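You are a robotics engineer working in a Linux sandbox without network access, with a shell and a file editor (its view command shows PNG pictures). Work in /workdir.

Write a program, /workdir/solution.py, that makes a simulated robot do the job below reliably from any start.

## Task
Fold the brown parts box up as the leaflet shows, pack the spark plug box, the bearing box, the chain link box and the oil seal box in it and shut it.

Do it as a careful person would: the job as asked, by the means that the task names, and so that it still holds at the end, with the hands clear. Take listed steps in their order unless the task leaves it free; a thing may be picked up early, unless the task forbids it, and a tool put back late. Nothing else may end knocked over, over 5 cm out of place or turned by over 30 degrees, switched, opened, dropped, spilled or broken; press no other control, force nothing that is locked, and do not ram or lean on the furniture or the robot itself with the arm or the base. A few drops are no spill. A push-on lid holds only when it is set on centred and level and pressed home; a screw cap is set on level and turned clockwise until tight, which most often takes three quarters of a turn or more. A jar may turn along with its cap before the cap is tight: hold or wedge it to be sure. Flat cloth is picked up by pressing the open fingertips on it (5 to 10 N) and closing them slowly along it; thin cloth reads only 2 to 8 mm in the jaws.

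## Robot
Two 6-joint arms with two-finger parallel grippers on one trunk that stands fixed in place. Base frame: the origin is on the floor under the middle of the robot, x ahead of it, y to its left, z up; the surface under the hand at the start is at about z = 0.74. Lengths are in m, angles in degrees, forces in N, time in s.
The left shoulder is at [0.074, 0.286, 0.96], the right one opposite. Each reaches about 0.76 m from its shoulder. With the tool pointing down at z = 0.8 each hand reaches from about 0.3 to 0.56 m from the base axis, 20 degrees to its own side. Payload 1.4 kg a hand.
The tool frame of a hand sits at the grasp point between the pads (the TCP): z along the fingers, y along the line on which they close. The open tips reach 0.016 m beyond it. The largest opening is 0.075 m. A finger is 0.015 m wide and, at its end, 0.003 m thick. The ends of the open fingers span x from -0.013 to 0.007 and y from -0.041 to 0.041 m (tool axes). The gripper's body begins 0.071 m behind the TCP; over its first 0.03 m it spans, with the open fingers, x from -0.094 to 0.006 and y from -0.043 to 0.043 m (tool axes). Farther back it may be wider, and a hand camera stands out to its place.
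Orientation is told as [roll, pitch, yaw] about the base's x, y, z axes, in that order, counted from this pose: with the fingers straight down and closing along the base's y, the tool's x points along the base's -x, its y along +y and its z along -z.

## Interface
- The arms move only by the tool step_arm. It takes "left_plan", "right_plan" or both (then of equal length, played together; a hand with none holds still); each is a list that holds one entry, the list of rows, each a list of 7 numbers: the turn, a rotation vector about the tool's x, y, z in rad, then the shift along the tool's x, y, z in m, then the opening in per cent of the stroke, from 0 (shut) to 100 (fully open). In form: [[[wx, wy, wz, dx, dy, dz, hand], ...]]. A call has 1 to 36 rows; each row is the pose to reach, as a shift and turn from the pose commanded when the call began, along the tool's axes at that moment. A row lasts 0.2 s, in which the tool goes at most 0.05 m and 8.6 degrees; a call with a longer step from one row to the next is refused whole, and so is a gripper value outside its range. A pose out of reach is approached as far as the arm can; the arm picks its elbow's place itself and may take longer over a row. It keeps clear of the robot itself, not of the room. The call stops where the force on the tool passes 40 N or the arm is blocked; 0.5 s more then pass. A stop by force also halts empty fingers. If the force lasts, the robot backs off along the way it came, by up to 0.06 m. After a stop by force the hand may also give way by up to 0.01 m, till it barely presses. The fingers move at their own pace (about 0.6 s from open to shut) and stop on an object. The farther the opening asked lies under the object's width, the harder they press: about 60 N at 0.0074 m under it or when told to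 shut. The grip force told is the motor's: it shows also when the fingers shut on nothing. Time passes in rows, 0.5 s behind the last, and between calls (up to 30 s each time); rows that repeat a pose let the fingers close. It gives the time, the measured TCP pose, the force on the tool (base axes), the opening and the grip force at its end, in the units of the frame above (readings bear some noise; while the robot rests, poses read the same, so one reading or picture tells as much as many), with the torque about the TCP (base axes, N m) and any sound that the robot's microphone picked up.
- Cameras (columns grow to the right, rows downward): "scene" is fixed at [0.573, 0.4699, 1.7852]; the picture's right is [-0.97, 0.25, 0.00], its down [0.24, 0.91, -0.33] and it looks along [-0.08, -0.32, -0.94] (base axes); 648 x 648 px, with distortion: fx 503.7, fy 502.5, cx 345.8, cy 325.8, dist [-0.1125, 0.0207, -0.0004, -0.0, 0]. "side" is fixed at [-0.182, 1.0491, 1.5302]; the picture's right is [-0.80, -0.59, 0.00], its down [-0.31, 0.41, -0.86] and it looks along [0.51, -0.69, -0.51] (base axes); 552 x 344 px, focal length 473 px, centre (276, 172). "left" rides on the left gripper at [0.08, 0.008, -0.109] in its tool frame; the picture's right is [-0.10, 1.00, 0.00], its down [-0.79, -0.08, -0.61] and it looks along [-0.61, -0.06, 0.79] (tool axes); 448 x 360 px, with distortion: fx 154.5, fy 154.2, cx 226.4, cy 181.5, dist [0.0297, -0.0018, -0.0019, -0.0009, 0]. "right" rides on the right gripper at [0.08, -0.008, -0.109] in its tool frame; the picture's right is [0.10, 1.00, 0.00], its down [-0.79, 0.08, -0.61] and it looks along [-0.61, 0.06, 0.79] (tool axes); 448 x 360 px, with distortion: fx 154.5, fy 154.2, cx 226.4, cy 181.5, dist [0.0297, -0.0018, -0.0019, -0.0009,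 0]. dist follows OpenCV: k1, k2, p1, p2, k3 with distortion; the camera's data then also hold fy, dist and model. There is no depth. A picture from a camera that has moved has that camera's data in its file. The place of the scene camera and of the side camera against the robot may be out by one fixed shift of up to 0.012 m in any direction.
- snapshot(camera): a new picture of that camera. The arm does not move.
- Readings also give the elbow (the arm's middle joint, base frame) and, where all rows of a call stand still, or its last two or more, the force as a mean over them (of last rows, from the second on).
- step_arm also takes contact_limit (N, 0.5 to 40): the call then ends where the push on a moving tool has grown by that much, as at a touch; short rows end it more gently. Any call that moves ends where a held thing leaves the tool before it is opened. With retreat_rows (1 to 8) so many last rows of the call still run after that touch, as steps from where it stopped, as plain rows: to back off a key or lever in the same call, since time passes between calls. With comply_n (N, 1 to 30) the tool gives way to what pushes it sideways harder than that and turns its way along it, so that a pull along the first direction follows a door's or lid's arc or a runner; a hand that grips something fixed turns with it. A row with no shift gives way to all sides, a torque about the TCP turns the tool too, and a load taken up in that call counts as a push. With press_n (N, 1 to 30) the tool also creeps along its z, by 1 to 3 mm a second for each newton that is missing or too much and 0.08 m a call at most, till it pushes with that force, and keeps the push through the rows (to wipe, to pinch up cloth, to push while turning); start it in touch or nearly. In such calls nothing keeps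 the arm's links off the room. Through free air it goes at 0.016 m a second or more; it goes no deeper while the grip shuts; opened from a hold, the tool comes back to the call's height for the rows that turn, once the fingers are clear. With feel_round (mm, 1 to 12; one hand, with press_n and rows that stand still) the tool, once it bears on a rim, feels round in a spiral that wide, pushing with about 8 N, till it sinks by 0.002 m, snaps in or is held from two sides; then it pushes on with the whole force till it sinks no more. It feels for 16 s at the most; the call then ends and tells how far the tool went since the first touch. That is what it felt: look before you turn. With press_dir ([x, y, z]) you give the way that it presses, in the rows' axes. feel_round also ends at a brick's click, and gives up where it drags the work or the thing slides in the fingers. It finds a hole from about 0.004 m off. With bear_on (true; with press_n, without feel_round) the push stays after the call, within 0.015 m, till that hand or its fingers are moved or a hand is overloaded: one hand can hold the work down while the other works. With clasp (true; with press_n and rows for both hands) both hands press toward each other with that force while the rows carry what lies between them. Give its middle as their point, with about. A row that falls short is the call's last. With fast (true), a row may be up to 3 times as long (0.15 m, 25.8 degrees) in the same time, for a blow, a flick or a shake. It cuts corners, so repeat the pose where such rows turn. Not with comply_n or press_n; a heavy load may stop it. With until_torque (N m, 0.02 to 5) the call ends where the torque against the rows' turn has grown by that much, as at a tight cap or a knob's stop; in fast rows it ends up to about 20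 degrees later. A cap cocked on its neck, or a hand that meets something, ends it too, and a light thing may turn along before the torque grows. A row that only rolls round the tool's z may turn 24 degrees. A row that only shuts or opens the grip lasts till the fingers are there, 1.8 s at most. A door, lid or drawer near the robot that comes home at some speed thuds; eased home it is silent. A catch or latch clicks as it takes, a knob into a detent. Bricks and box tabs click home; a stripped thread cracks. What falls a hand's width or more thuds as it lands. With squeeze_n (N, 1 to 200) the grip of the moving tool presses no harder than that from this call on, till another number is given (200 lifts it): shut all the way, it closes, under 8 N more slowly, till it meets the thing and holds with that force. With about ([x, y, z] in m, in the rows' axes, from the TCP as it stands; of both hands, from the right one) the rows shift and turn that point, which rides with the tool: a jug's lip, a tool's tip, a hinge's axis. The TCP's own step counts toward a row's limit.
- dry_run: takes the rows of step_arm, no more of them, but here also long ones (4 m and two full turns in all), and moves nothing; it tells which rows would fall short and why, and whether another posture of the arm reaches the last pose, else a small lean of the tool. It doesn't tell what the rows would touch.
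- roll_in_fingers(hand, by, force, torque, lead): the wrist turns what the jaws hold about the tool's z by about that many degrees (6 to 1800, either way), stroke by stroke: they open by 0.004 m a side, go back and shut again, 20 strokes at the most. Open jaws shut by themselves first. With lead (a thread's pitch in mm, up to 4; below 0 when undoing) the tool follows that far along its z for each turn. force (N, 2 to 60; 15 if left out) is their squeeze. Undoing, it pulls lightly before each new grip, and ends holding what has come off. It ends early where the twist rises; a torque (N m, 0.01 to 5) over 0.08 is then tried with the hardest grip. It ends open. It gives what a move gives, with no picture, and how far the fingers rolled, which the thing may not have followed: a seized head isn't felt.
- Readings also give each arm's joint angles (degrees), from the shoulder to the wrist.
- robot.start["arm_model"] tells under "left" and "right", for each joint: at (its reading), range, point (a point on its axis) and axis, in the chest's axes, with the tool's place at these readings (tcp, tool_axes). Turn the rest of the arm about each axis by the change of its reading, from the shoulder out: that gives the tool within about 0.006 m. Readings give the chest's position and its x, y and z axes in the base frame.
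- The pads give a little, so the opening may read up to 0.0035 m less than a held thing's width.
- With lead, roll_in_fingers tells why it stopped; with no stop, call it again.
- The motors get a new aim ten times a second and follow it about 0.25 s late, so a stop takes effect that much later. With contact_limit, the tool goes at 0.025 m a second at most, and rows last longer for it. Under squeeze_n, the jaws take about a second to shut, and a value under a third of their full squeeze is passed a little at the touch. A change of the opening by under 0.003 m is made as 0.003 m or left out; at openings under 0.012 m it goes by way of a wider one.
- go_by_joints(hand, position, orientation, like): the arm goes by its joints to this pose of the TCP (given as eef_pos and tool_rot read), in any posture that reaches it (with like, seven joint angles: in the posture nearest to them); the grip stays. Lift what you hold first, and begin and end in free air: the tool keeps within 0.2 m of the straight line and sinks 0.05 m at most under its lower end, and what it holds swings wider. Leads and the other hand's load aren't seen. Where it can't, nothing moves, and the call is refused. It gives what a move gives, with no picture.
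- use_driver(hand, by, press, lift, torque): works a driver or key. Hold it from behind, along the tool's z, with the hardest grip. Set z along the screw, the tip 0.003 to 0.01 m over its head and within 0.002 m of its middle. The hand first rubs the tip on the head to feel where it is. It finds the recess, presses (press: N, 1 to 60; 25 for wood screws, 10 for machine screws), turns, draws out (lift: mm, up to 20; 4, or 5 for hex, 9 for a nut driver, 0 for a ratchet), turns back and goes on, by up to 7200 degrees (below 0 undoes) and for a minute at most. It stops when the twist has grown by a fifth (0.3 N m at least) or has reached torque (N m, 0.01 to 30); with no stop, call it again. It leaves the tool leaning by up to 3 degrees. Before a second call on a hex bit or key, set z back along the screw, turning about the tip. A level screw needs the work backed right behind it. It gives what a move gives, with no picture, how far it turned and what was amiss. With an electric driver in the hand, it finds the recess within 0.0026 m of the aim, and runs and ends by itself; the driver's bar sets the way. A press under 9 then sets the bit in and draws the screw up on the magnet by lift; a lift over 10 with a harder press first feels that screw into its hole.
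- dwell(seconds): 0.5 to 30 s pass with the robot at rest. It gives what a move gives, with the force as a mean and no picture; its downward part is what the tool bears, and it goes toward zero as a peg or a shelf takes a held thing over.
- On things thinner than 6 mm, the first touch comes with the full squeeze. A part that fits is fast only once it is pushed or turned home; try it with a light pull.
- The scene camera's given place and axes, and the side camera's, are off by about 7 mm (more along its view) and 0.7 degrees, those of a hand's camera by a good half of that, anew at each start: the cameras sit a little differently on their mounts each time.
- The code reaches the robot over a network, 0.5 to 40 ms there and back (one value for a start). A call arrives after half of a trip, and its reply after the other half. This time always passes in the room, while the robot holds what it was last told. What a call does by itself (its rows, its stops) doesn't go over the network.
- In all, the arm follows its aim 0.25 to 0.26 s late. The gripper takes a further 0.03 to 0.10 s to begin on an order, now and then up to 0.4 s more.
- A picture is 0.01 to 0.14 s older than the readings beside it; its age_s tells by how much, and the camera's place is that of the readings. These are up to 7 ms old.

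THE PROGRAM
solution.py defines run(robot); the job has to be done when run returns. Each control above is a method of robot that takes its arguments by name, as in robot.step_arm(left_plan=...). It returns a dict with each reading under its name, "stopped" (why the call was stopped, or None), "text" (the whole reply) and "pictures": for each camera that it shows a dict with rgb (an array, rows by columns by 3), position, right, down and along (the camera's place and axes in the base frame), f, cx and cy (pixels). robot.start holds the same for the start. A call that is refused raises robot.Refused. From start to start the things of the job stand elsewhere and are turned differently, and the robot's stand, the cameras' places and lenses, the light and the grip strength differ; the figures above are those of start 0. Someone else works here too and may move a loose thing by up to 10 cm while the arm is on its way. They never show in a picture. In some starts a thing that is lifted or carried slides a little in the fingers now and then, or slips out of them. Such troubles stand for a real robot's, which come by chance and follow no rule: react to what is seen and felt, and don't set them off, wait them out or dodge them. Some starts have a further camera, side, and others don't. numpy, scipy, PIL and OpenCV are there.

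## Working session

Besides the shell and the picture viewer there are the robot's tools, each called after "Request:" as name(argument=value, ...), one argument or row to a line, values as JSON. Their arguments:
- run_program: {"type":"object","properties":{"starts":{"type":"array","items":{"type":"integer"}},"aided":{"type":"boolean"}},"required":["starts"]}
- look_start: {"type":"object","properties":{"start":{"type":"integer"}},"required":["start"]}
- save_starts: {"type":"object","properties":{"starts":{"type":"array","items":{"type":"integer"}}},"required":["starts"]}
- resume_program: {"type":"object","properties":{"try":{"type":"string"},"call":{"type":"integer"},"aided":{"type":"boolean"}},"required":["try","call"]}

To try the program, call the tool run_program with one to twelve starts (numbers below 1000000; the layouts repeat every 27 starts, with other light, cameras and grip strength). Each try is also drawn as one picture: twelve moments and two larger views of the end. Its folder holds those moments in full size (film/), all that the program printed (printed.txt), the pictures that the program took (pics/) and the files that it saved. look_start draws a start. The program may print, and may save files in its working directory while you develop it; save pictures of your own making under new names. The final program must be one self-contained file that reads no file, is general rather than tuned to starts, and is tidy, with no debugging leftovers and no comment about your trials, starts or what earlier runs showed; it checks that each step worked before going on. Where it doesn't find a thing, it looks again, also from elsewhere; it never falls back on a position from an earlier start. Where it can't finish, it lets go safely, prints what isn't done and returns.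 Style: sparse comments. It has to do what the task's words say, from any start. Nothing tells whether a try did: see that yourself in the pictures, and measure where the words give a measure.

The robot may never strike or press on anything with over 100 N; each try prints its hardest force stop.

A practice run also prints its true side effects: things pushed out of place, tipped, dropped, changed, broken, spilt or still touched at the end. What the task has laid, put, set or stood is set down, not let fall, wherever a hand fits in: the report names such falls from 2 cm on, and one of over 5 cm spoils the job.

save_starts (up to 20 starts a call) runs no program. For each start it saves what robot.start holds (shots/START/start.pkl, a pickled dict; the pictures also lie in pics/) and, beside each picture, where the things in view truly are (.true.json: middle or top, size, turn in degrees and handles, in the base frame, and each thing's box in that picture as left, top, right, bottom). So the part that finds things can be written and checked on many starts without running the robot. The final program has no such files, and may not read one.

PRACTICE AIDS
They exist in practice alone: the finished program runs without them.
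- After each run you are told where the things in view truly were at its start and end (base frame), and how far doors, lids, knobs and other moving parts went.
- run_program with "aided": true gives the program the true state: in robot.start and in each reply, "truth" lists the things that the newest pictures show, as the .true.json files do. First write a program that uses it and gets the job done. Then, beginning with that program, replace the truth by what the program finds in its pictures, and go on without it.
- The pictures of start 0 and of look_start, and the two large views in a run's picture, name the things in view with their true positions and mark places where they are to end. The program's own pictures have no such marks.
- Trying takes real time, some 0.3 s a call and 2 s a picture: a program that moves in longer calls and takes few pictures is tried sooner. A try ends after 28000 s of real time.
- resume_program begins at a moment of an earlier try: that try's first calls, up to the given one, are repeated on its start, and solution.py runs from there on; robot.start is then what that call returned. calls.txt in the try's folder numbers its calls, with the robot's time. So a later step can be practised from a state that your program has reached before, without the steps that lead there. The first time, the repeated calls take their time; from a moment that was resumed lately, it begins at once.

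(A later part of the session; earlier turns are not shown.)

View /tmp/a.png

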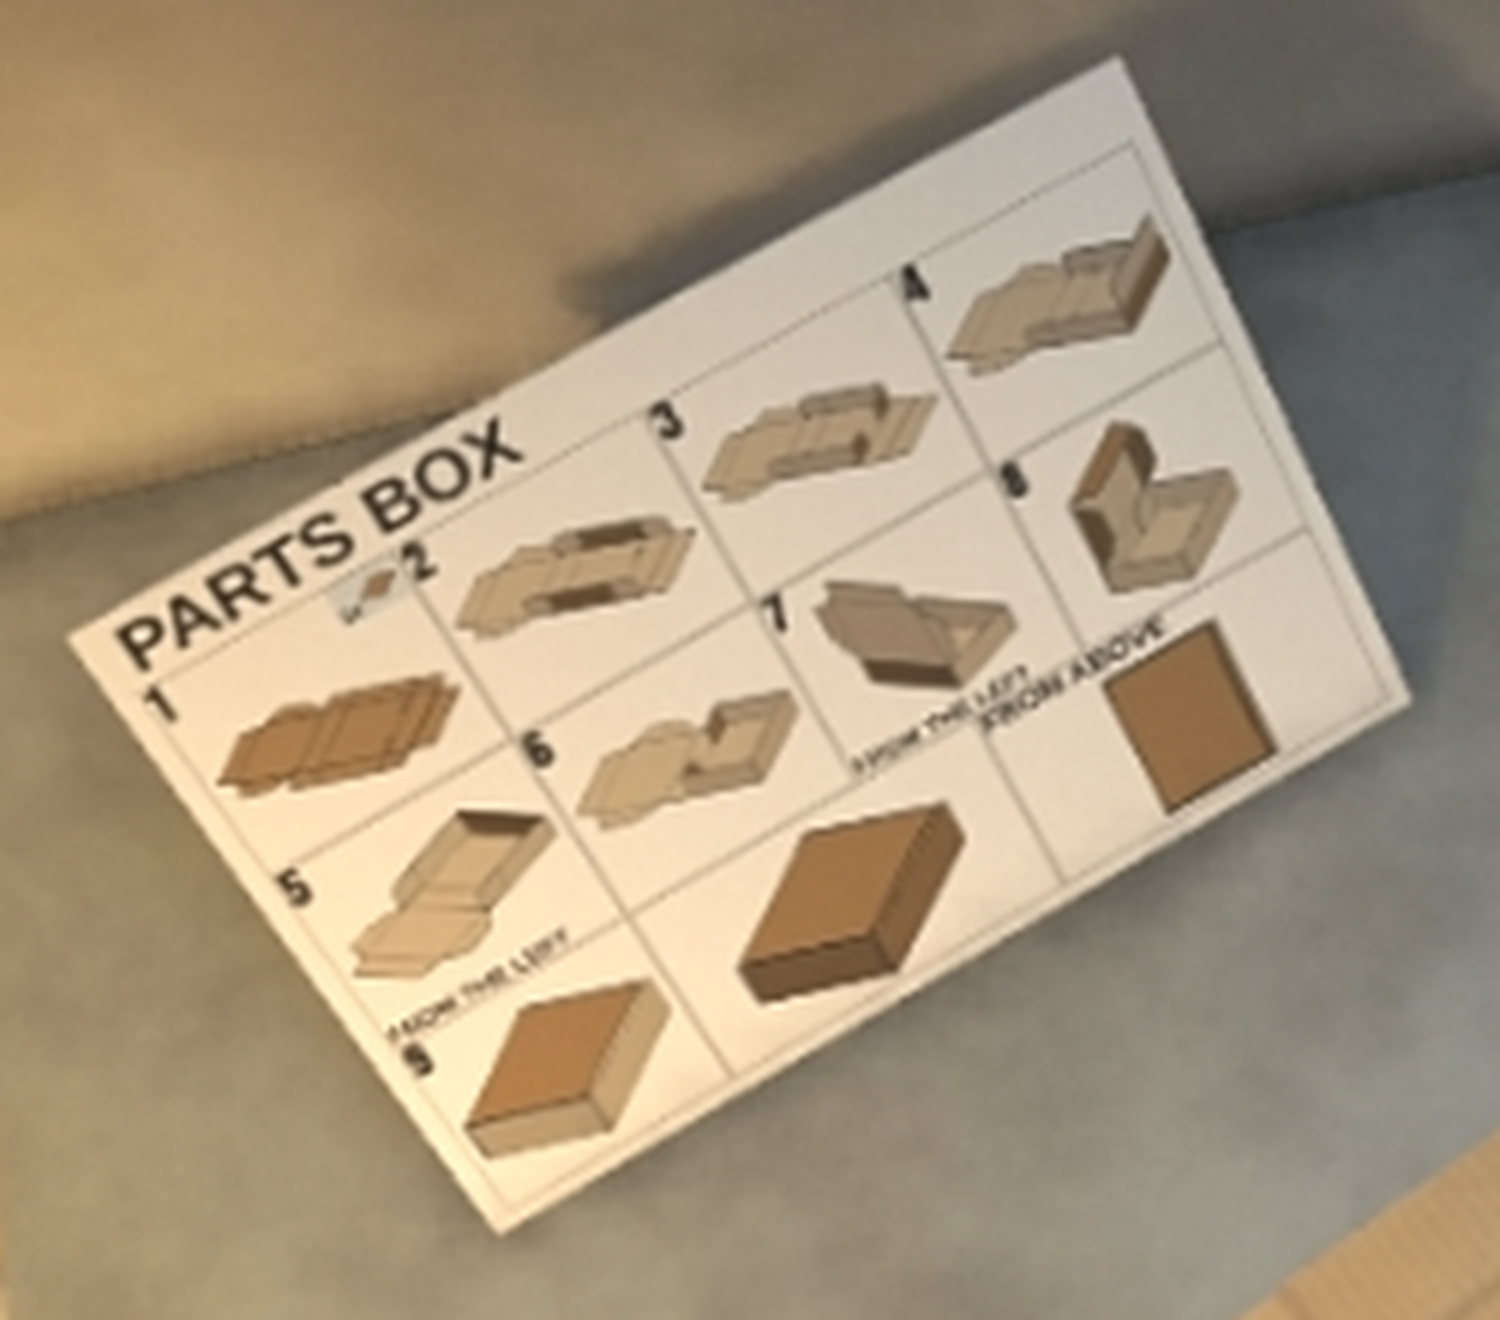

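```bash
mkdir -p /workdir/dev && cd /workdir/dev && cat > base.py <<'E'
import time
import numpy as np
import cv2
from scipy.spatial.transform import Rotation as Rot

DOWN = np.diag([-1.0, 1.0, -1.0])
HANDS = ("left", "right")
np.set_printoptions(precision=4, suppress=True, linewidth=200)

def vec(*a): return np.array(a, float)
def unit(v): return np.asarray(v, float) / np.linalg.norm(v)
def rot(axis, deg): return Rot.from_rotvec(unit(axis) * np.radians(deg)).as_matrix()
def rx(d): return rot((1, 0, 0), d)
def ry(d): return rot((0, 1, 0), d)
def rz(d): return rot((0, 0, 1), d)
def rotvec(R): return Rot.from_matrix(R).as_rotvec()
def pose(R=None, p=(0, 0, 0)):
    T = np.eye(4)
    if R is not None: T[:3, :3] = R
    T[:3, 3] = p
    return T
def inv(T): return pose(T[:3, :3].T, -T[:3, :3].T @ T[:3, 3])
def apply(T, p): return np.asarray(p, float) @ T[:3, :3].T + T[:3, 3]
def blend(A, B, t):
    return pose(A[:3, :3] @ Rot.from_rotvec(t * rotvec(A[:3, :3].T @ B[:3, :3])).as_matrix(), A[:3, 3] + t * (B[:3, 3] - A[:3, 3]))
def read_pose(r, h):
    return pose(Rot.from_euler("xyz", r[h + "_tool_rot"], degrees=True).as_matrix() @ DOWN, r[h + "_eef_pos"])

class Chain:
    def __init__(self, start, h):
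        m = start["arm_model"][h]
        keep = [0, 1, 3, 4, 5, 6]
        self.at = np.array(m["at"])[keep]
        self.lim = np.array(m["range"])[keep]
        chest = np.array(start["chest position"])
        self.pt = np.array(m["point"])[keep] + chest
        self.ax = np.array([unit(m["axis"][i]) for i in keep])
        u, _, v = np.linalg.svd(np.array(m["tool_axes"]).T)
        self.T0 = pose(u @ v, np.array(m["tcp"]) + chest)
    def fk(self, q, full=False):
        T = np.eye(4); pts = []; axs = []; Ts=[]
        for i in range(6):
            pts.append(apply(T, self.pt[i])); axs.append(T[:3, :3] @ self.ax[i])
            R = cv2.Rodrigues(self.ax[i] * np.radians(q[i] - self.at[i]))[0]
            T = T @ pose(R, self.pt[i] - R @ self.pt[i]); Ts.append(T)
        T = T @ self.T0
        return (T, np.array(pts), np.array(axs)) if full else T
    def jac(self, q):
        T, P, A = self.fk(q, True)
        return T, np.vstack([np.cross(A, T[:3, 3] - P).T, A.T])
    def ik(self, T, q=None, n=60, margin=0):
        q = np.array(self.at if q is None else q, float)
        W = np.array([1, 1, 1, .2, .2, .2])
        for _ in range(n):
            F, J = self.jac(q)
            e = np.r_[T[:3, 3] - F[:3, 3], cv2.Rodrigues(T[:3, :3] @ F[:3, :3].T)[0].ravel()] * W
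            if np.linalg.norm(e) < 1e-4: break
            J = J * W[:, None]
            d = np.degrees(np.linalg.solve(J.T @ J + 1e-4 * np.eye(6), J.T @ e))
            q = np.clip(q + d * min(1, 25 / np.abs(d).max()), self.lim[:, 0] + margin, self.lim[:, 1] - margin)
        return q, np.linalg.norm(e)

def project(cam, P, T=None):
    T = cam_pose(cam) if T is None else T
    c = (np.asarray(P, float) - T[:3, 3]) @ T[:3, :3]
    z = np.maximum(c[..., 2], 1e-4)
    x, y = c[..., 0] / z, c[..., 1] / z
    k1, k2, p1, p2, k3 = cam.get("dist", np.zeros(5))
    r2 = np.minimum(x * x + y * y, 5)
    s = 1 + r2 * (k1 + r2 * (k2 + r2 * k3))
    u = x * s + 2 * p1 * x * y + p2 * (r2 + 2 * x * x)
    v = y * s + p1 * (r2 + 2 * y * y) + 2 * p2 * x * y
    return np.stack([cam["cx"] + cam["f"] * u, cam["cy"] + cam.get("fy", cam["f"]) * v], -1)
def cam_pose(cam):
    u, _, v = np.linalg.svd(np.array([cam["right"], cam["down"], cam["along"]], float).T)
    return pose(u @ v, cam["position"])
E
cat > /workdir/solution.py <<'E'
import sys, os, pickle
sys.path.insert(0,'/workdir/dev')
from base import *
def run(robot):
    print(os.getcwd(), [a for a in dir(robot) if not a.startswith('_')])
    r=robot.start
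    cmd={h:read_pose(r,h) for h in HANDS}
    def go(goal,w=100,n=None,**k):
        N=1
        for h,T in goal.items():
            D=inv(cmd[h])@T
            N=max(N,int(np.ceil(np.linalg.norm(D[:3,3])/.03)),int(np.ceil(np.degrees(np.linalg.norm(rotvec(D[:3,:3])))/7)))
        N=n or N
        a={}
        for h,T in goal.items():
            rows=[]
            for i in range(N):
                D=inv(cmd[h])@blend(cmd[h],T,(i+1)/N)
                rows.append([*map(float,rotvec(D[:3,:3])),*map(float,D[:3,3]),w])
            a[h+'_plan']=[rows]
        t=time.time()
        r=robot.step_arm(**a,**k)
        print('took',time.time()-t, list(r['pictures']))
        cmd.update(goal)
        for h in goal:
            M=read_pose(r,h); print(h,'err',(M[:3,3]-cmd[h][:3,3])*1000,np.degrees(rotvec(M[:3,:3]@cmd[h][:3,:3].T)))
        return r
    r=go({'left':pose(DOWN,(.40,.10,.88))})
    print(r['text']); print(r.keys()); print(r.get('truth'))
    t=time.time(); s=robot.snapshot(camera='left'); print(time.time()-t,s['text'],s.keys())
    r=go({'left':pose(DOWN,(.40,.10,.80))})
    robot.snapshot(camera='left')
    r=go({'left':pose(ry(20)@DOWN,(.34,.05,.80))},w=0)
    robot.snapshot(camera='left')
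    r=go({'left':pose(rz(-45)@DOWN,(.43,.05,.80))},w=0)
    robot.snapshot(camera='left')
    r=go({'right':pose(rz(90)@ry(-45)@DOWN,(.38,-.16,.85))},w=100)
    robot.snapshot(camera='right');robot.snapshot(camera='left');robot.snapshot(camera='scene');robot.snapshot(camera='side')
    r=go({'left':pose(rz(-45)@DOWN,(.43,.05,.74))},w=0,contact_limit=5)
    print(r['text'])
    r=robot.dwell(seconds=1); print(r['text'])
    r=robot.step_arm(left_plan=[[[0,0,0,0,0,0,0]]*2]); print(r['text'])
    r=robot.step_arm(left_plan=[[[0,0,0,0,0,0,0]]*5],press_n=8,bear_on=True); print(r['text'])
    print(robot.dry_run(right_plan=[[[0,0,0,0,0,.05,0],[0,0,0,0,0,.1,0],[0,0,0,0,0,.15,0],[0,0,0,0,0,.2,0],[0,0,0,0,0,.3,0]]]))
E
```

```text
(no output)
```

Request:
run_program(
  starts=[0],
  aided=true,
)

```text
start 0: the program ran to its end; ended at 15 s after 18 calls; force stops 0; side effects: none; picture: runs/003_start0/film.png
truly, at the start (base frame, m): brown parts box middle [0.434, 0.036, 0.741], turned -108.0 degrees; spark plug box middle [0.468, -0.346, 0.76], turned 53.0 degrees; brown parts box inside top [0.436, 0.035, 0.743], turned -108.0 degrees; bearing box middle [0.519, -0.279, 0.758], turned 53.0 degrees; chain link box middle [0.375, -0.276, 0.758], turned 53.0 degrees; oil seal box middle [0.427, -0.209, 0.757], turned 53.0 degrees; brown parts box inner wall middle [0.287, 0.083, 0.741], turned to -0.0 degrees (shut 90.0, open 0.0); brown parts box wall top middle [0.314, 0.074, 0.741], turned to -0.0 degrees (shut 90.0, open 0.0); brown parts box front wall middle [0.341, 0.066, 0.741], turned to -0.0 degrees (shut 90.0, open 0.0); brown parts box right front ear middle [0.304, -0.051, 0.741], turned to -0.0 degrees (shut 90.0, open 0.0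); brown parts box right side middle [0.397, -0.08, 0.741], turned to 0.0 degrees (shut 90.0, open 0.0); brown parts box left front ear middle [0.378, 0.182, 0.741], turned to -0.0 degrees (shut 90.0, open 0.0); order board middle [0.449, -0.276, 0.744], turned 53.0 degrees; brown parts box left side middle [0.471, 0.152, 0.741], turned to 0.0 degrees (shut 90.0, open 0.0); brown parts box back wall middle [0.527, 0.006, 0.741], turned to -0.0 degrees (shut 90.0, open 0.0); brown parts box right back ear middle [0.489, -0.11, 0.741], turned to 0.0 degrees (shut 90.0, open 0.0)
truly, at the end (base frame, m): brown parts box middle [0.434, 0.036, 0.741], turned -108.0 degrees; spark plug box middle [0.468, -0.346, 0.76], turned 53.0 degrees; brown parts box inside top [0.436, 0.035, 0.743], turned -108.0 degrees; bearing box middle [0.519, -0.279, 0.758], turned 53.0 degrees; chain link box middle [0.375, -0.276, 0.758], turned 53.0 degrees; oil seal box middle [0.427, -0.209, 0.757], turned 53.0 degrees; brown parts box front wall middle [0.341, 0.066, 0.741], turned to -0.0 degrees (shut 90.0, open 0.0); brown parts box left side middle [0.471, 0.152, 0.741], turned to 0.0 degrees (shut 90.0, open 0.0); brown parts box back wall middle [0.527, 0.006, 0.741], turned to -0.0 degrees (shut 90.0, open 0.0); brown parts box wall top middle [0.314, 0.074, 0.741], turned to -0.0 degrees (shut 90.0, open 0.0); brown parts box right side middle [0.397, -0.08, 0.741], turned to 0.0 degrees (shut 90.0, open 0.0); brown parts box left front ear middle [0.378, 0.182, 0.741], turned to -0.0 degrees (shut 90.0, open 0.0); brown parts box inner wall middle [0.287, 0.083, 0.741], turned to -0.0 degrees (shut 90.0, open 0.0); brown parts box left back ear middle [0.563, 0.123, 0.741],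 turned to 0.0 degrees (shut 90.0, open 0.0); brown parts box right back ear middle [0.489, -0.11, 0.741], turned to 0.0 degrees (shut 90.0, open 0.0); order board middle [0.449, -0.276, 0.744], turned 53.0 degrees
truly, parts that move: brown parts box inner wall turns from 90 (shut) to 0 (open) degrees: -0 at the start, -0 to -0 on the way, -0 at the end; brown parts box wall top turns from 90 (shut) to 0 (open) degrees: -0 at the start, -0 to -0 on the way, -0 at the end; brown parts box front wall turns from 90 (shut) to 0 (open) degrees: -0 at the start, -0 to -0 on the way, -0 at the end; brown parts box right front ear turns from 90 (shut) to 0 (open) degrees: -0 at the start, -0 to -0 on the way, -0 at the end; brown parts box right side turns from 90 (shut) to 0 (open) degrees: 0 at the start, 0 to 0 on the way, 0 at the end; brown parts box left front ear turns from 90 (shut) to 0 (open) degrees: -0 at the start, -0 to -0 on the way, -0 at the end; brown parts box left side turns from 90 (shut) to 0 (open) degrees: 0 at the start, 0 to 0 on the way, 0 at the end; brown parts box back wall turns from 90 (shut) to 0 (open) degrees: -0 at the start, -0 to -0 on the way, -0 at the end
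36, 0.035, 0.743], 'size': [0.166, 0.106], 'yaw': -108.0}, {'name': 'bearing box', 'centre': [0.519, -0.279, 0.758], 'size': [0.046, 0.046, 0.018], 'yaw': 53.0, 'tilt': 0, 'foot_top_z': [0.749, 0.767]}, {'name': 'chain link box', 'centre': [0.375, -0.276, 0.758], 'size': [0.036, 0.06, 0.018], 'yaw': 53.0, 'tilt': 0, 'foot_top_z': [0.749, 0.767]}, {'name': 'oil seal box', 'centre': [0.427, -0.209, 0.757], 'size': [0.05, 0.054, 0.017], 'yaw': 53.0, 'tilt': 0, 'foot_top_z': [0.749, 0.766]}, {'name': 'brown parts box front wall', 'centre': [0.341, 0.066, 0.741], 'moves': 'turns', 'axis': [0.3, 0.95, 0.0], 'pivot': [0.366, 0.058, 0.741], 'now': -0.0, 'shut_open': [90.0, 0.0]}, {'name': 'brown parts box left side', 'centre': [0.471, 0.152, 0.741], 'moves': 'turns', 'axis': [0.95, -0.3, 0.0], 'pivot': [0.463, 0.128, 0.741], 'now': 0.0, 'shut_open': [90.0, 0.0]}, {'name': 'brown parts box back wall', 'centre': [0.527, 0.006, 0.741], 'moves': 'turns', 'axis': [-0.3, -0.95, 0.0], 'pivot': [0.502, 0.014, 0.741], 'now': -0.0, 'shut_open': [90.0, 0.0]}, {'name': 'brown parts box wall top', 'centre': [0.314, 0.074, 0.741], 'moves': 'turns', 'axis': [0.3, 0.95, 0.0], 'pivot': [0.317, 0.073, 0.741], 'now': -0.0, 'shut_open': [90.0, 0.0]}, {'name': 'brown parts box right side', 'centre': [0.397, -0.08, 0.741], 'moves': 'turns', 'axis': [-0.95, 0.3, 0.0], 'pivot': [0.405, -0.056, 0.741], 'now': 0.0, 'shut_open': [90.0, 0.0]}, {'name': 'brown parts box left front ear', 'centre': [0.378, 0.182, 0.741], 'handles': [[0.353, 0.179, 0.741]], 'moves': 'turns', 'axis': [0.3, 0.95, 0.0], 'pivot': [0.406, 0.174, 0.741], 'now': -0.0, 'shut_open': [90.0, 0.0]}, {'name': 'brown parts box inner wall', 'centre': [0.287, 0.083, 0.741], 'handles': [[0.27, 0.088, 0.741]], 'moves': 'turns', 'axis': [0.3, 0.95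, 0.0], 'pivot': [0.311, 0.075, 0.741], 'now': -0.0, 'shut_open': [90.0, 0.0]}, {'name': 'brown parts box left back ear', 'centre': [0.563, 0.123, 0.741], 'handles': [[0.581, 0.106, 0.741]], 'moves': 'turns', 'axis': [-0.3, -0.95, 0.0], 'pivot': [0.536, 0.132, 0.741], 'now': 0.0, 'shut_open': [90.0, 0.0]}, {'name': 'brown parts box right back ear', 'centre': [0.489, -0.11, 0.741], 'handles': [[0.511, -0.112, 0.741]], 'moves': 'turns', 'axis': [-0.3, -0.95, 0.0], 'pivot': [0.462, -0.102, 0.741], 'now': 0.0, 'shut_open': [90.0, 0.0]}, {'name': 'order board', 'centre': [0.449, -0.276, 0.744], 'size': [0.18, 0.24, 0.009], 'yaw': 53.0, 'tilt': 0, 'foot_top_z': [0.74, 0.749]}], 'pictures': {}}
```

```bash
cd /workdir/runs/003_start0; ls -R . | head -80; cut -c1-900 printed.txt; cat calls.txt | cut -c1-200
```

```text
.:
calls.txt
film
film.png
pics
printed.txt
solution.py

./film:
00_0s.png
01_0s.png
02_6s.png
03_6s.png
04_6s.png
05_10s.png
06_10s.png
07_15s.png
08_15s.png
09_15s.png
10_15s.png
11_15s.png

./pics:
000_left.json
000_left.png
000_right.json
000_right.png
000_scene.json
000_scene.png
000_side.json
000_side.png
002_left.json
002_left.png
004_left.json
004_left.png
006_left.json
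006_left.png
009_left.json
009_left.png
011_right.json
011_right.png
012_left.json
012_left.png
013_scene.json
013_scene.png
014_side.json
014_side.png
/workdir/runs/003_start0 ['Refused', 'start']
took 1.4521756172180176 []
left err [-1.1  1.6 -0.5] [ 0.5005 -0.0974  0.6004]
clock: 1.8
left_eef_pos: [0.3989, 0.1016, 0.8795]
left_tool_rot: [0.5, -0.1, 0.6]
left_force: [-6.8, 2.9, -0.8]
left_wrist_torque: [0.05, 0.05, 0.04]
left_width: 0.0752
left_finger_force: 0.0
left_joint angles: [27.5, 38.4, 0.0, 76.1, 65.7, 90.5, 28.1]
left_elbow: [0.2231, 0.2151, 1.167]
right_eef_pos: [0.3056, -0.2507, 0.9941]
right_tool_rot: [0.4, -0.2, 0.5]
right_force: [0.1, 0.0, -0.3]
right_wrist_torque: [0.02, -0.01, -0.01]
right_width: 0.0752
right_finger_force: 0.0
right_joint angles: [9.6, 4.5, 0.0, 96.6, 78.6, 89.6, 9.1]
right_elbow: [0.0999, -0.2929, 1.2229]
left joints allow a turn about the tool's z of: [150.0, -90.0]
chest position: [-0.0, 0.0001, 0.9598]
chest axes: [[1.0, 0.0, 0.0], [0.0, 1.0, 0.0], [0.0, 0.0, 1.0]]
dict_keys(['stopped', 'text', 'clock', 'left_eef_pos', 'left_tool_rot', 'left_force', 'left_wrist_torque', 'left_width', 'left_finger_force', 'left_joint angles', 'left_elbow', 'right_eef_pos', 'right_tool_rot', 'right_force', 'right_wrist_torque', 'right_width', 'right_finger_force', 'right_joint angles', 'right_elbow', "left joints allow a turn about the tool's z of", 'chest position', 'chest axes', 'truth', 'pictures'])
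[{'name': 'brown parts box', 'centre': [0.434, 0.036, 0.741], 'size': [0.193, 0.143, 0.003], 'yaw': -108.0, 'tilt': 0, 'foot_top_z': [0.74, 0.743]}, {'name': 'spark plug box', 'centre': [0.468, -0.346, 0.76], 'size': [0.023, 0.088, 0.022], 'yaw': 53.0, 'tilt': 0, 'foot_top_z': [0.749, 0.771]}, {'name': 'brown parts box inside', 'top': [0.436, 0.035, 0.743], 'size': [0.166, 0.106], 'yaw': -108.0}, {'name': 'bearing box', 'centre': [0.519, -0.279, 0.758], 'size': [0.046, 0.046, 0.018], 'yaw': 53.0, 'tilt': 0, 'foot_top_z': [0.749, 0.767]}, {'name': 'chain link box', 'centre': [0.375, -0.276, 0.758], 'size': [0.036, 0.06, 0.018], 'yaw': 53.0, 'tilt': 0, 'foot_top_z': [0.749, 0.767]}, {'name': 'oil seal box', 'centre': [0.427, -0.209, 0.757], 'size': [0.05, 0.054, 0.017], 'yaw': 53.0, 'tilt': 0, 'foot_top_z': [0.749, 0.766]}, {'name': 'brown parts box front wall', 'centre': [0.341, 0.066, 0.
0.414700984954834 taken dict_keys(['stopped', 'text', 'taken', 'truth', 'pictures'])
took 0.8339488506317139 []
left err [-3.5  3.   1.2] [0.7982 0.7021 0.2951]
took 0.9503359794616699 []
left err [ 7.1  0.9 -2.8] [-0.2992 -2.198  -0.7027]
took 1.6126115322113037 []
left err [-4.4  1.1 -2. ] [0.3397 1.0652 1.5043]
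took 2.5567820072174072 []
right err [-3.1 -2.  -0.5] [-1.1681  1.315  -1.5404]
took 0.8043737411499023 []
left err [ 0.2 -0.4 58.2] [-0.2132  0.211   0.6   ]
clock: 10.8
left_eef_pos: [0.4302, 0.0496, 0.7982]
left_tool_rot: [-0.3, 0.0, -44.4]
left_force: [2.8, -1.6, -0.6]
left_wrist_torque: [0.0, 0.01, 0.04]
left_width: 0.0
left_finger_force: 42.6
left_joint angles: [34.9, 58.6, 0.0, 58.8, 62.6, 89.7, -9.5]
left_elbow: [0.2611, 0.1602, 1.0981]
right_eef_pos: [0.3775, -0.1602, 0.8498]
right_tool_rot: [0.9, -44.3, 88.8]
right_force: [-1.0, 0.2, 0.7]
right_wrist_torque: [0.01, 0.03, 0.01]
right_width: 0.0752
right_finger_force: 0.1
right_joint angles: [9.8, 17.7, 0.0, 119.5, 33.4, 46.5, -75.6]
right_elbow: [0.159, -0.283, 1.212]
left joints allow a turn about the tool's z of: [110.0, -130.0]
chest position: [-0.0, 0.0001, 0.9598]
chest axes: [[1.0, 0.0, 0.0], [0.0, 1.0, 0.0], [0.0, 0.0, 1.0]]
stopped in row 1 (left hand): the force on the tool changed by as much as was asked; the commanded pose now lies on the row's line, as far along as the tool got
clock: 12.3
left_eef_pos: [0.4294, 0.0506, 0.797]
left_tool_rot: [-0.3, 0.2, -44.5]
left_force: [2.2, -0.5, -0.5]
left_mean force: [2.5, -1.74, -0.53]
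left_wrist_torque: [0.01, 0.01, 0.08]
left_width: 0.0
left_finger_force: 42.3
left_joint angles: [34.9, 58.5, 0.0, 59.1, 62.6, 89.7, -9.6]
left_elbow: [0.2611, 0.1602, 1.0981]
right_eef_pos: [0.3775, -0.1602, 0.8498]
right_tool_rot: [0.9, -44.3, 88.8]
right_force: [-0.2, 0.7, 0.1]
right_mean force: [-0.24, 0.31, 0.42]
right_wrist_torque: [-0.01, 0.04, -0.01]
right_width: 0.0752
right_finger_force: 0.0
right_joint angles: [9.8, 17.7, 0.0, 119.5, 33.4, 46.5, -75.6]
right_elbow: [0.159, -0.283, 1.212]
chest position: [-0.0, 0.0001, 0.9598]
chest axes: [[1.0, 0.0, 0.0], [0.0, 1.0, 0.0], [0.0, 0.0, 1.0]]
clock: 13.2
left_eef_pos: [0.4294, 0.0506, 0.797]
left_tool_rot: [-0.3, 0.2, -44.5]
left_force: [2.5, -1.4, -0.5]
left_mean force: [2.26, -1.58, -0.49]
left_wrist_torque: [0.02, 0.0, 0.08]
left_width: 0.0
left_finger_force: 42.4
left_joint angles: [34.9, 58.5, 0.0, 59.1, 62.6, 89.7, -9.6]
left_elbow: [0.2611, 0.1602, 1.0981]
right_eef_pos: [0.3775, -0.1602, 0.8498]
right_tool_rot: [0.9, -44.3, 88.8]
right_force: [0.0, 0.4, 0.5]
right_mean force: [-0.62, 0.45, 0.57]
right_wrist_torque: [0.02, 0.03, 0.03]
right_width: 0.0752
right_finger_force: 0.1
right_joint angles: [9.8, 17.7, 0.0, 119.5, 33.4, 46.5, -75.6]
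right_elbow: [0.159, -0.283, 1.212]
left joints allow a turn about the tool's z of: [110.0, -130.0]
chest position: [-0.0, 0.0001, 0.9598]
chest axes: [[1.0, 0.0, 0.0], [0.0, 1.0, 0.0], [0.0, 0.0, 1.0]]
clock: 14.7
left_eef_pos: [0.4282, 0.0509, 0.7823]
left_tool_rot: [-0.3, 0.3, -44.6]
left_force: [1.4, -2.1, 0.7]
left_mean force: [-1.36, 1.08, 1.89]
left_still pressing with: 8
left_wrist_torque: [0.03, 0.05, 0.06]
left_width: 0.0
left_finger_force: 42.5
left_joint angles: [34.9, 59.5, 0.0, 60.8, 60.1, 89.7, -9.6]
left_elbow: [0.2631, 0.1581, 1.094]
right_eef_pos: [0.3775, -0.1602, 0.8498]
right_tool_rot: [0.9, -44.3, 88.8]
right_force: [-0.7, 0.2, -0.6]
right_mean force: [-0.58, 0.25, 0.24]
right_wrist_torque: [-0.02, -0.01, 0.02]
right_width: 0.0752
right_finger_force: 0.1
right_joint angles: [9.8, 17.7, 0.0, 119.5, 33.4, 46.5, -75.6]
right_elbow: [0.159, -0.283, 1.212]
left joints allow a turn about the tool's z of: [110.0, -130.0]
chest position: [-0.0, 0.0001, 0.9598]
chest axes: [[1.0, 0.0, 0.0], [0.0, 1.0, 0.0], [0.0, 0.0, 1.0]]
{'stopped': None, 'text': 'right hand would fall short: row 5 (row 5: the arm would meet the other arm; short by 0.089 m and 0.0 degrees; no clear posture reaches the last pose from here; it does with the tool turned by [0.0, -11.0, -10.0] degrees about the base axes)', 'right hand would fall short': 'row 5 (row 5: the arm would meet the other arm; short by 0.089 m and 0.0 degrees; no clear posture reaches the last pose from here; it does with the tool turned by [0.0, -11.0, -10.0] degrees about the base axes)', 'truth': [{'name': 'brown parts box', 'centre': [0.434, 0.036, 0.741], 'size': [0.193, 0.143, 0.003], 'yaw': -108.0, 'tilt': 0, 'foot_top_z': [0.74, 0.743]}, {'name': 'spark plug box', 'centre': [0.468, -0.346, 0.76], 'size': [0.023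, 0.088, 0.022], 'yaw': 53.0, 'tilt': 0, 'foot_top_z': [0.749, 0.771]}, {'name': 'brown parts box inside', 'top': [0.436, 0.035, 0.743], 'size': [0.16
1 1.8 s step_arm
2 1.8 s snapshot
3 2.9 s step_arm
4 3.0 s snapshot
5 4.1 s step_arm
6 4.1 s snapshot
7 6.2 s step_arm
8 6.3 s snapshot
9 9.6 s step_arm
10 9.6 s snapshot
11 9.7 s snapshot
12 9.7 s snapshot
13 9.7 s snapshot
14 10.8 s step_arm
15 12.3 s dwell
16 13.2 s step_arm
17 14.7 s step_arm
18 14.8 s dry_run
```

View /workdir/runs/003_start0/film.png

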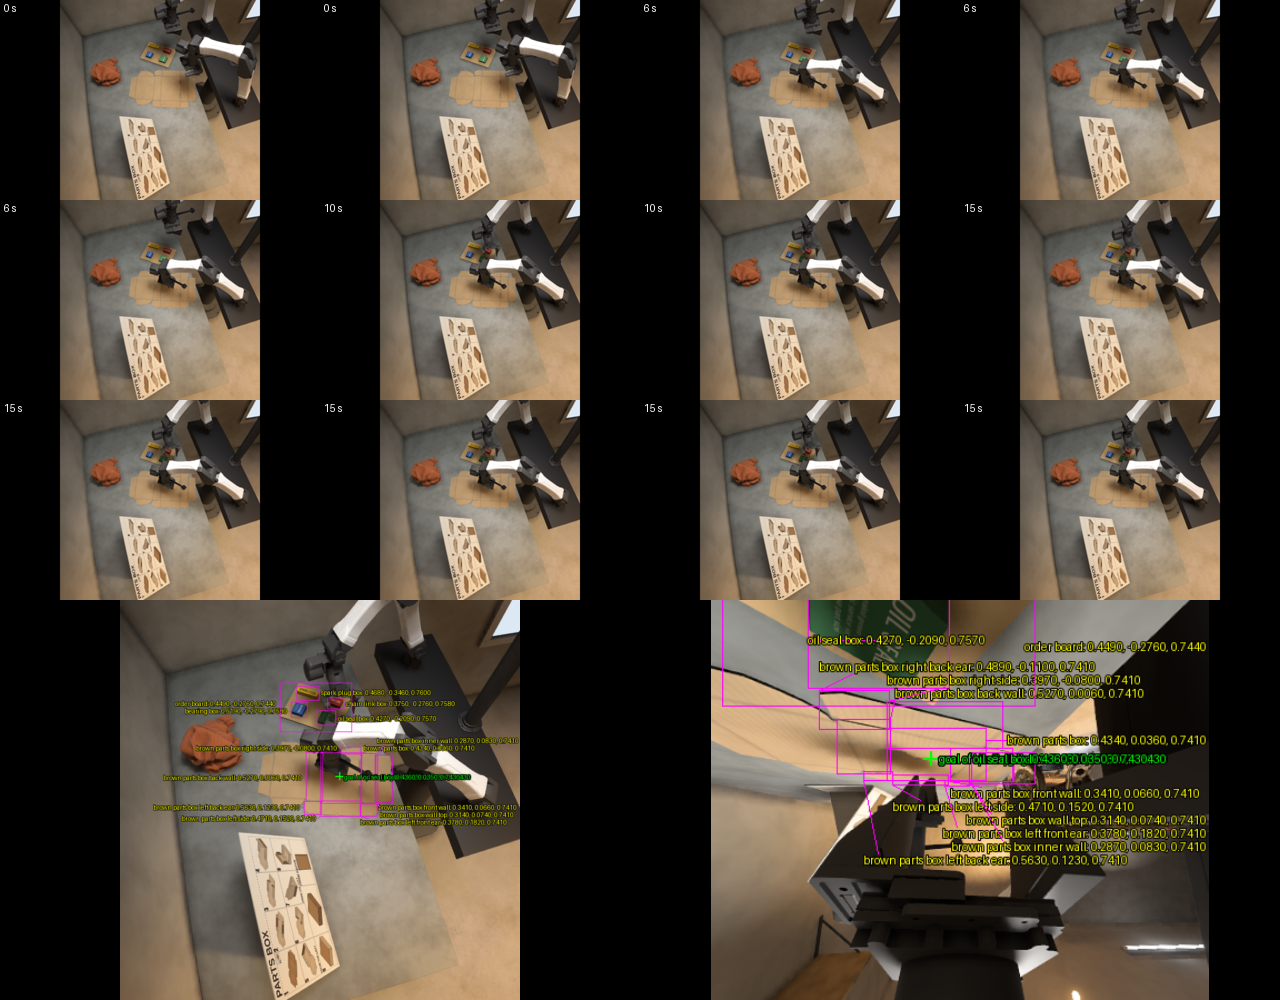

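```bash
cd /workdir/dev; cat > mont.py <<'E'
import sys,cv2,numpy as np,glob,os
def mont(ims,cols,w=None):
    w=w or max(i.shape[1] for i in ims)
    ims=[cv2.resize(i,(w,int(i.shape[0]*w/i.shape[1])),interpolation=cv2.INTER_CUBIC if w>i.shape[1] else cv2.INTER_AREA) for i in ims]
    rows=[]
    for k in range(0,len(ims),cols):
        r=ims[k:k+cols]; h=max(i.shape[0] for i in r)
        r=[np.pad(i,((0,h-i.shape[0]),(0,0),(0,0))) for i in r]+[np.zeros((h,w,3),np.uint8)]*(cols-len(r))
        rows.append(np.hstack(r))
    return np.vstack(rows)
if __name__=='__main__':
    cols,w=int(sys.argv[1]),int(sys.argv[2]); ims=[]
    for f in sys.argv[3:]:
        i=cv2.imread(f); cv2.putText(i,os.path.basename(f)[:-4],(3,12),0,.4,(0,255,0),1); ims.append(i)
    cv2.imwrite('/tmp/m.png',mont(ims,cols,w))
E
cd ../runs/003_start0/pics; python3 /workdir/dev/mont.py 2 800 002_left.png 004_left.png 006_left.png 012_left.png
```

```text
(no output)
```

View /tmp/m.png

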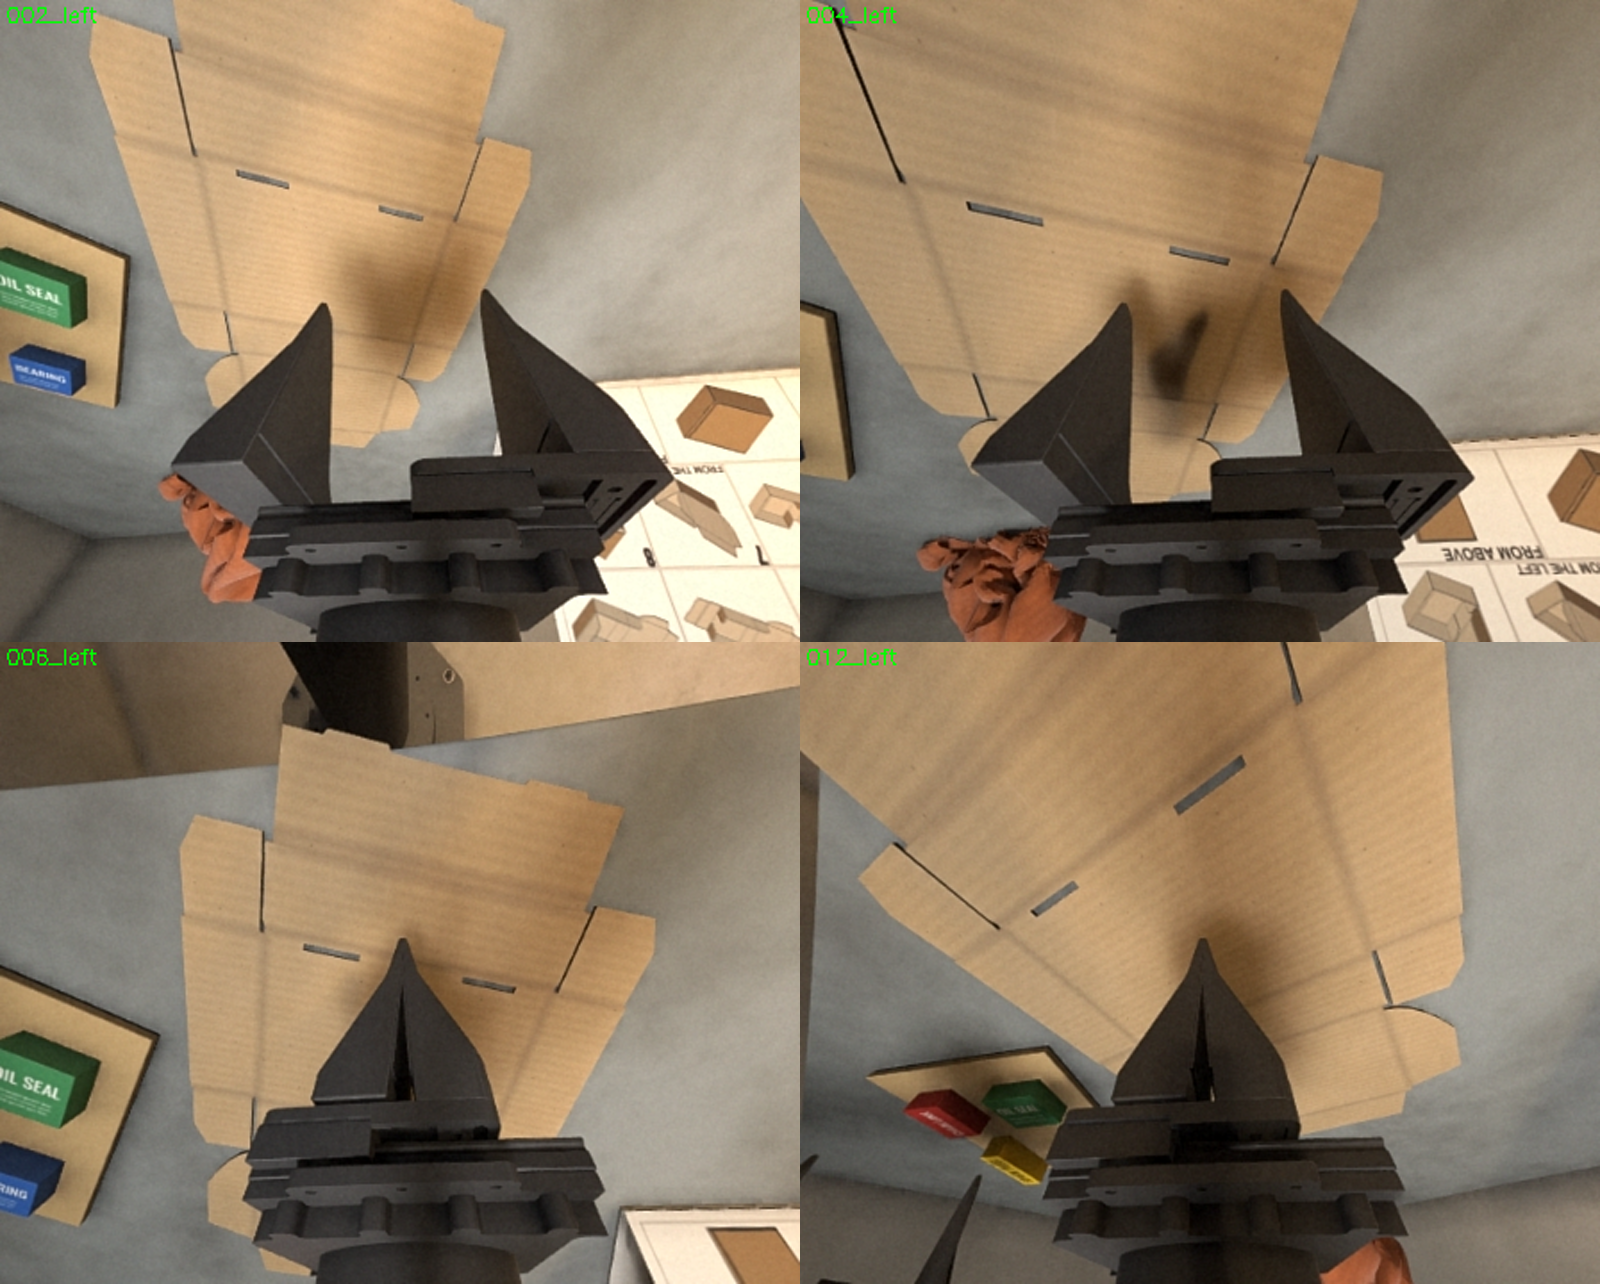

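```bash
cd /workdir/dev; cat > bot0.py <<'E'
import pickle
from base import *
class Bot:
    def __init__(s,robot,start=None):
        s.robot=robot; s.r=robot.start
        s.chain={h:Chain(start or robot.start,h) for h in HANDS}
        s.cmd={h:read_pose(s.r,h) for h in HANDS}
        s.w={h:100*min(1,s.r[h+'_width']/.075) for h in HANDS}
        s.log=[]; s.n=0
    def q(s,h): return np.array(s.r[h+'_joint angles'])[[0,1,3,4,5,6]]
    def T(s,h): return read_pose(s.r,h)
    def play(s,paths,**k):
        """paths: hand -> list of (T,w)"""
        N=len(next(iter(paths.values())))
        for i0 in range(0,N,36):
            a={}
            for h,P in paths.items():
                rows=[]
                for T,w in P[i0:i0+36]:
                    D=inv(s.cmd[h])@T
                    rows.append([*map(float,rotvec(D[:3,:3])),*map(float,D[:3,3]),float(w)])
                a[h+'_plan']=[rows]
            s.r=s.robot.step_arm(**a,**k); s.n+=1
            for h,P in paths.items():
                s.cmd[h],s.w[h]=P[i0:i0+36][-1]
            s.log.append(dict(kind='move',n=s.n,r={k:v for k,v in s.r.items() if k!='pictures'},cmd={h:s.cmd[h].copy() for h in HANDS},hands=list(paths)))
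            extra=[l for l in s.r['text'].split('\n') if not l.startswith(('left_','right_','clock','chest','left joints','right joints'))]
            if extra: print('   #',s.n,extra)
            if s.r['stopped']:
                for h in paths: s.cmd[h]=s.T(h)
                break
        return s.r
    def go(s,v=.03,n=None,hold=0,w=None,**goal):
        k={a:goal.pop(a) for a in list(goal) if a not in HANDS}
        N=1
        for h,T in goal.items():
            D=inv(s.cmd[h])@T
            N=max(N,int(np.ceil(np.linalg.norm(D[:3,3])/v)),int(np.ceil(np.degrees(np.linalg.norm(rotvec(D[:3,:3])))/7)))
        N=n or N
        return s.play({h:[(blend(s.cmd[h],T,min(1,(i+1)/N)),s.w[h] if w is None else w) for i in range(N+hold)] for h,T in goal.items()},**k)
    def snap(s,*cams):
        out=[]
        for c in cams:
            r=s.robot.snapshot(camera=c); s.n+=1
            s.log.append(dict(kind='pic',n=s.n,cam=c,pic=r['pictures'][c],truth=r.get('truth'),r={k:v for k,v in s.r.items() if k!='pictures'}))
            out.append(r['pictures'][c]); s.truth=r.get('truth')
        return out
    def save(s): pickle.dump(dict(start=s.robot.start,log=s.log),open('log.pkl','wb'))
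def tool(z,x):
    z=unit(z); x=unit(np.asarray(x,float)-np.dot(x,z)*z); return np.array([x,np.cross(z,x),z]).T
E
cat > /workdir/solution.py <<'E'
import sys
sys.path.insert(0,'/workdir/dev')
from bot0 import *
def run(robot):
    b=Bot(robot)
    # right looks at left
    b.go(right=pose(tool((0,.77,-.64),(0,-1,0)),(.36,-.14,1.0)))
    b.go(right=pose(tool((0,.62,-.78),(0,-1,0)),(.38,-.10,.86)),left=pose(DOWN,(.36,.06,.88)))
    for yaw in (0,-45,-90,-130):
        for w in (0,100):
            b.go(left=pose(rz(yaw)@DOWN,(.38,.06,.88)),w=w,hold=3)
            b.snap('right')
    b.go(right=pose(DOWN,(.33,-.3,.95)))
    rng=np.random.default_rng(0)
    for i in range(30):
        while 1:
            T=pose(rz(rng.uniform(-110,20))@ry(rng.uniform(-35,35))@rx(rng.uniform(-25,25))@DOWN,(rng.uniform(.33,.52),rng.uniform(-.02,.2),rng.uniform(.82,.9)))
            q,e=b.chain['left'].ik(T,b.q('left'),margin=8)
            if e<1e-3 and q[2]>25: break
        b.go(left=T); b.snap('left')
    b.save()
E
```

```text
(no output)
```

Request:
run_program(
  starts=[0],
  aided=true,
)

```text
start 0: the program ran to its end; ended at 97 s after 79 calls; force stops 0; side effects: none; picture: runs/004_start0/film.png
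truly, at the start (base frame, m): brown parts box middle [0.434, 0.036, 0.741], turned -108.0 degrees; spark plug box middle [0.468, -0.346, 0.76], turned 53.0 degrees; brown parts box inside top [0.436, 0.035, 0.743], turned -108.0 degrees; bearing box middle [0.519, -0.279, 0.758], turned 53.0 degrees; chain link box middle [0.375, -0.276, 0.758], turned 53.0 degrees; oil seal box middle [0.427, -0.209, 0.757], turned 53.0 degrees; brown parts box inner wall middle [0.287, 0.083, 0.741], turned to -0.0 degrees (shut 90.0, open 0.0); brown parts box wall top middle [0.314, 0.074, 0.741], turned to -0.0 degrees (shut 90.0, open 0.0); brown parts box front wall middle [0.341, 0.066, 0.741], turned to -0.0 degrees (shut 90.0, open 0.0); brown parts box right front ear middle [0.304, -0.051, 0.741], turned to -0.0 degrees (shut 90.0, open 0.0); brown parts box right side middle [0.397, -0.08, 0.741], turned to 0.0 degrees (shut 90.0, open 0.0); brown parts box left front ear middle [0.378, 0.182, 0.741], turned to -0.0 degrees (shut 90.0, open 0.0); order board middle [0.449, -0.276, 0.744], turned 53.0 degrees; brown parts box left side middle [0.471, 0.152, 0.741], turned to 0.0 degrees (shut 90.0, open 0.0); brown parts box back wall middle [0.527, 0.006, 0.741], turned to -0.0 degrees (shut 90.0, open 0.0); brown parts box right back ear middle [0.489, -0.11, 0.741], turned to 0.0 degrees (shut 90.0, open 0.0)
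truly, at the end (base frame, m): brown parts box middle [0.434, 0.036, 0.741], turned -108.0 degrees; spark plug box middle [0.468, -0.346, 0.76], turned 53.0 degrees; brown parts box inside top [0.436, 0.035, 0.743], turned -108.0 degrees; bearing box middle [0.519, -0.279, 0.758], turned 53.0 degrees; chain link box middle [0.375, -0.276, 0.758], turned 53.0 degrees; oil seal box middle [0.427, -0.209, 0.757], turned 53.0 degrees; brown parts box left front ear middle [0.378, 0.182, 0.741], turned to -0.0 degrees (shut 90.0, open 0.0); brown parts box left side middle [0.471, 0.152, 0.741], turned to 0.0 degrees (shut 90.0, open 0.0); brown parts box front wall middle [0.341, 0.066, 0.741], turned to -0.0 degrees (shut 90.0, open 0.0); brown parts box wall top middle [0.314, 0.074, 0.741], turned to -0.0 degrees (shut 90.0, open 0.0); brown parts box left back ear middle [0.563, 0.123, 0.741], turned to 0.0 degrees (shut 90.0, open 0.0); brown parts box inner wall middle [0.287, 0.083, 0.741], turned to -0.0 degrees (shut 90.0, open 0.0); brown parts box back wall middle [0.527, 0.006, 0.741], turned to -0.0 degrees (shut 90.0, open 0.0); order board middle [0.449, -0.276, 0.744], turned 53.0 degrees; brown parts box left lid wing middle [0.651, 0.083, 0.741], turned to 0.0 degrees (shut 90.0, open 0.0); brown parts box right front ear middle [0.304, -0.051, 0.741], turned to -0.0 degrees (shut 90.0, open 0.0)
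truly, parts that move: brown parts box inner wall turns from 90 (shut) to 0 (open) degrees: -0 at the start, -0 to -0 on the way, -0 at the end; brown parts box wall top turns from 90 (shut) to 0 (open) degrees: -0 at the start, -0 to -0 on the way, -0 at the end; brown parts box front wall turns from 90 (shut) to 0 (open) degrees: -0 at the start, -0 to -0 on the way, -0 at the end; brown parts box right front ear turns from 90 (shut) to 0 (open) degrees: -0 at the start, -0 to -0 on the way, -0 at the end; brown parts box right side turns from 90 (shut) to 0 (open) degrees: 0 at the start, 0 to 0 on the way, 0 at the end; brown parts box left front ear turns from 90 (shut) to 0 (open) degrees: -0 at the start, -0 to -0 on the way, -0 at the end; brown parts box left side turns from 90 (shut) to 0 (open) degrees: 0 at the start, 0 to 0 on the way, 0 at the end; brown parts box back wall turns from 90 (shut) to 0 (open) degrees: -0 at the start, -0 to -0 on the way, -0 at the end
   # 68 ['left hand out of reach, approached as far as the arm can: row 8 (row 8: joint 4 at its end (1 is at the shoulder); short by 0.002 m and 6.0 degrees)']
   # 74 ['left hand out of reach, approached as far as the arm can: row 8 (row 8: joint 4 at its end (1 is at the shoulder); short by 0.007 m and 3.0 degrees)']
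```

```bash
cd /workdir/runs/004_start0/pics; python3 - <<'E'
import cv2,glob,sys
sys.path.insert(0,'/workdir/dev')
from mont import mont
ims=[cv2.imread(f)[120:330,110:340] for f in sorted(glob.glob('0*_right.png'))[1:]]
cv2.imwrite('/tmp/m.png',mont(ims,4,440))
E
```

```text
(no output)
```

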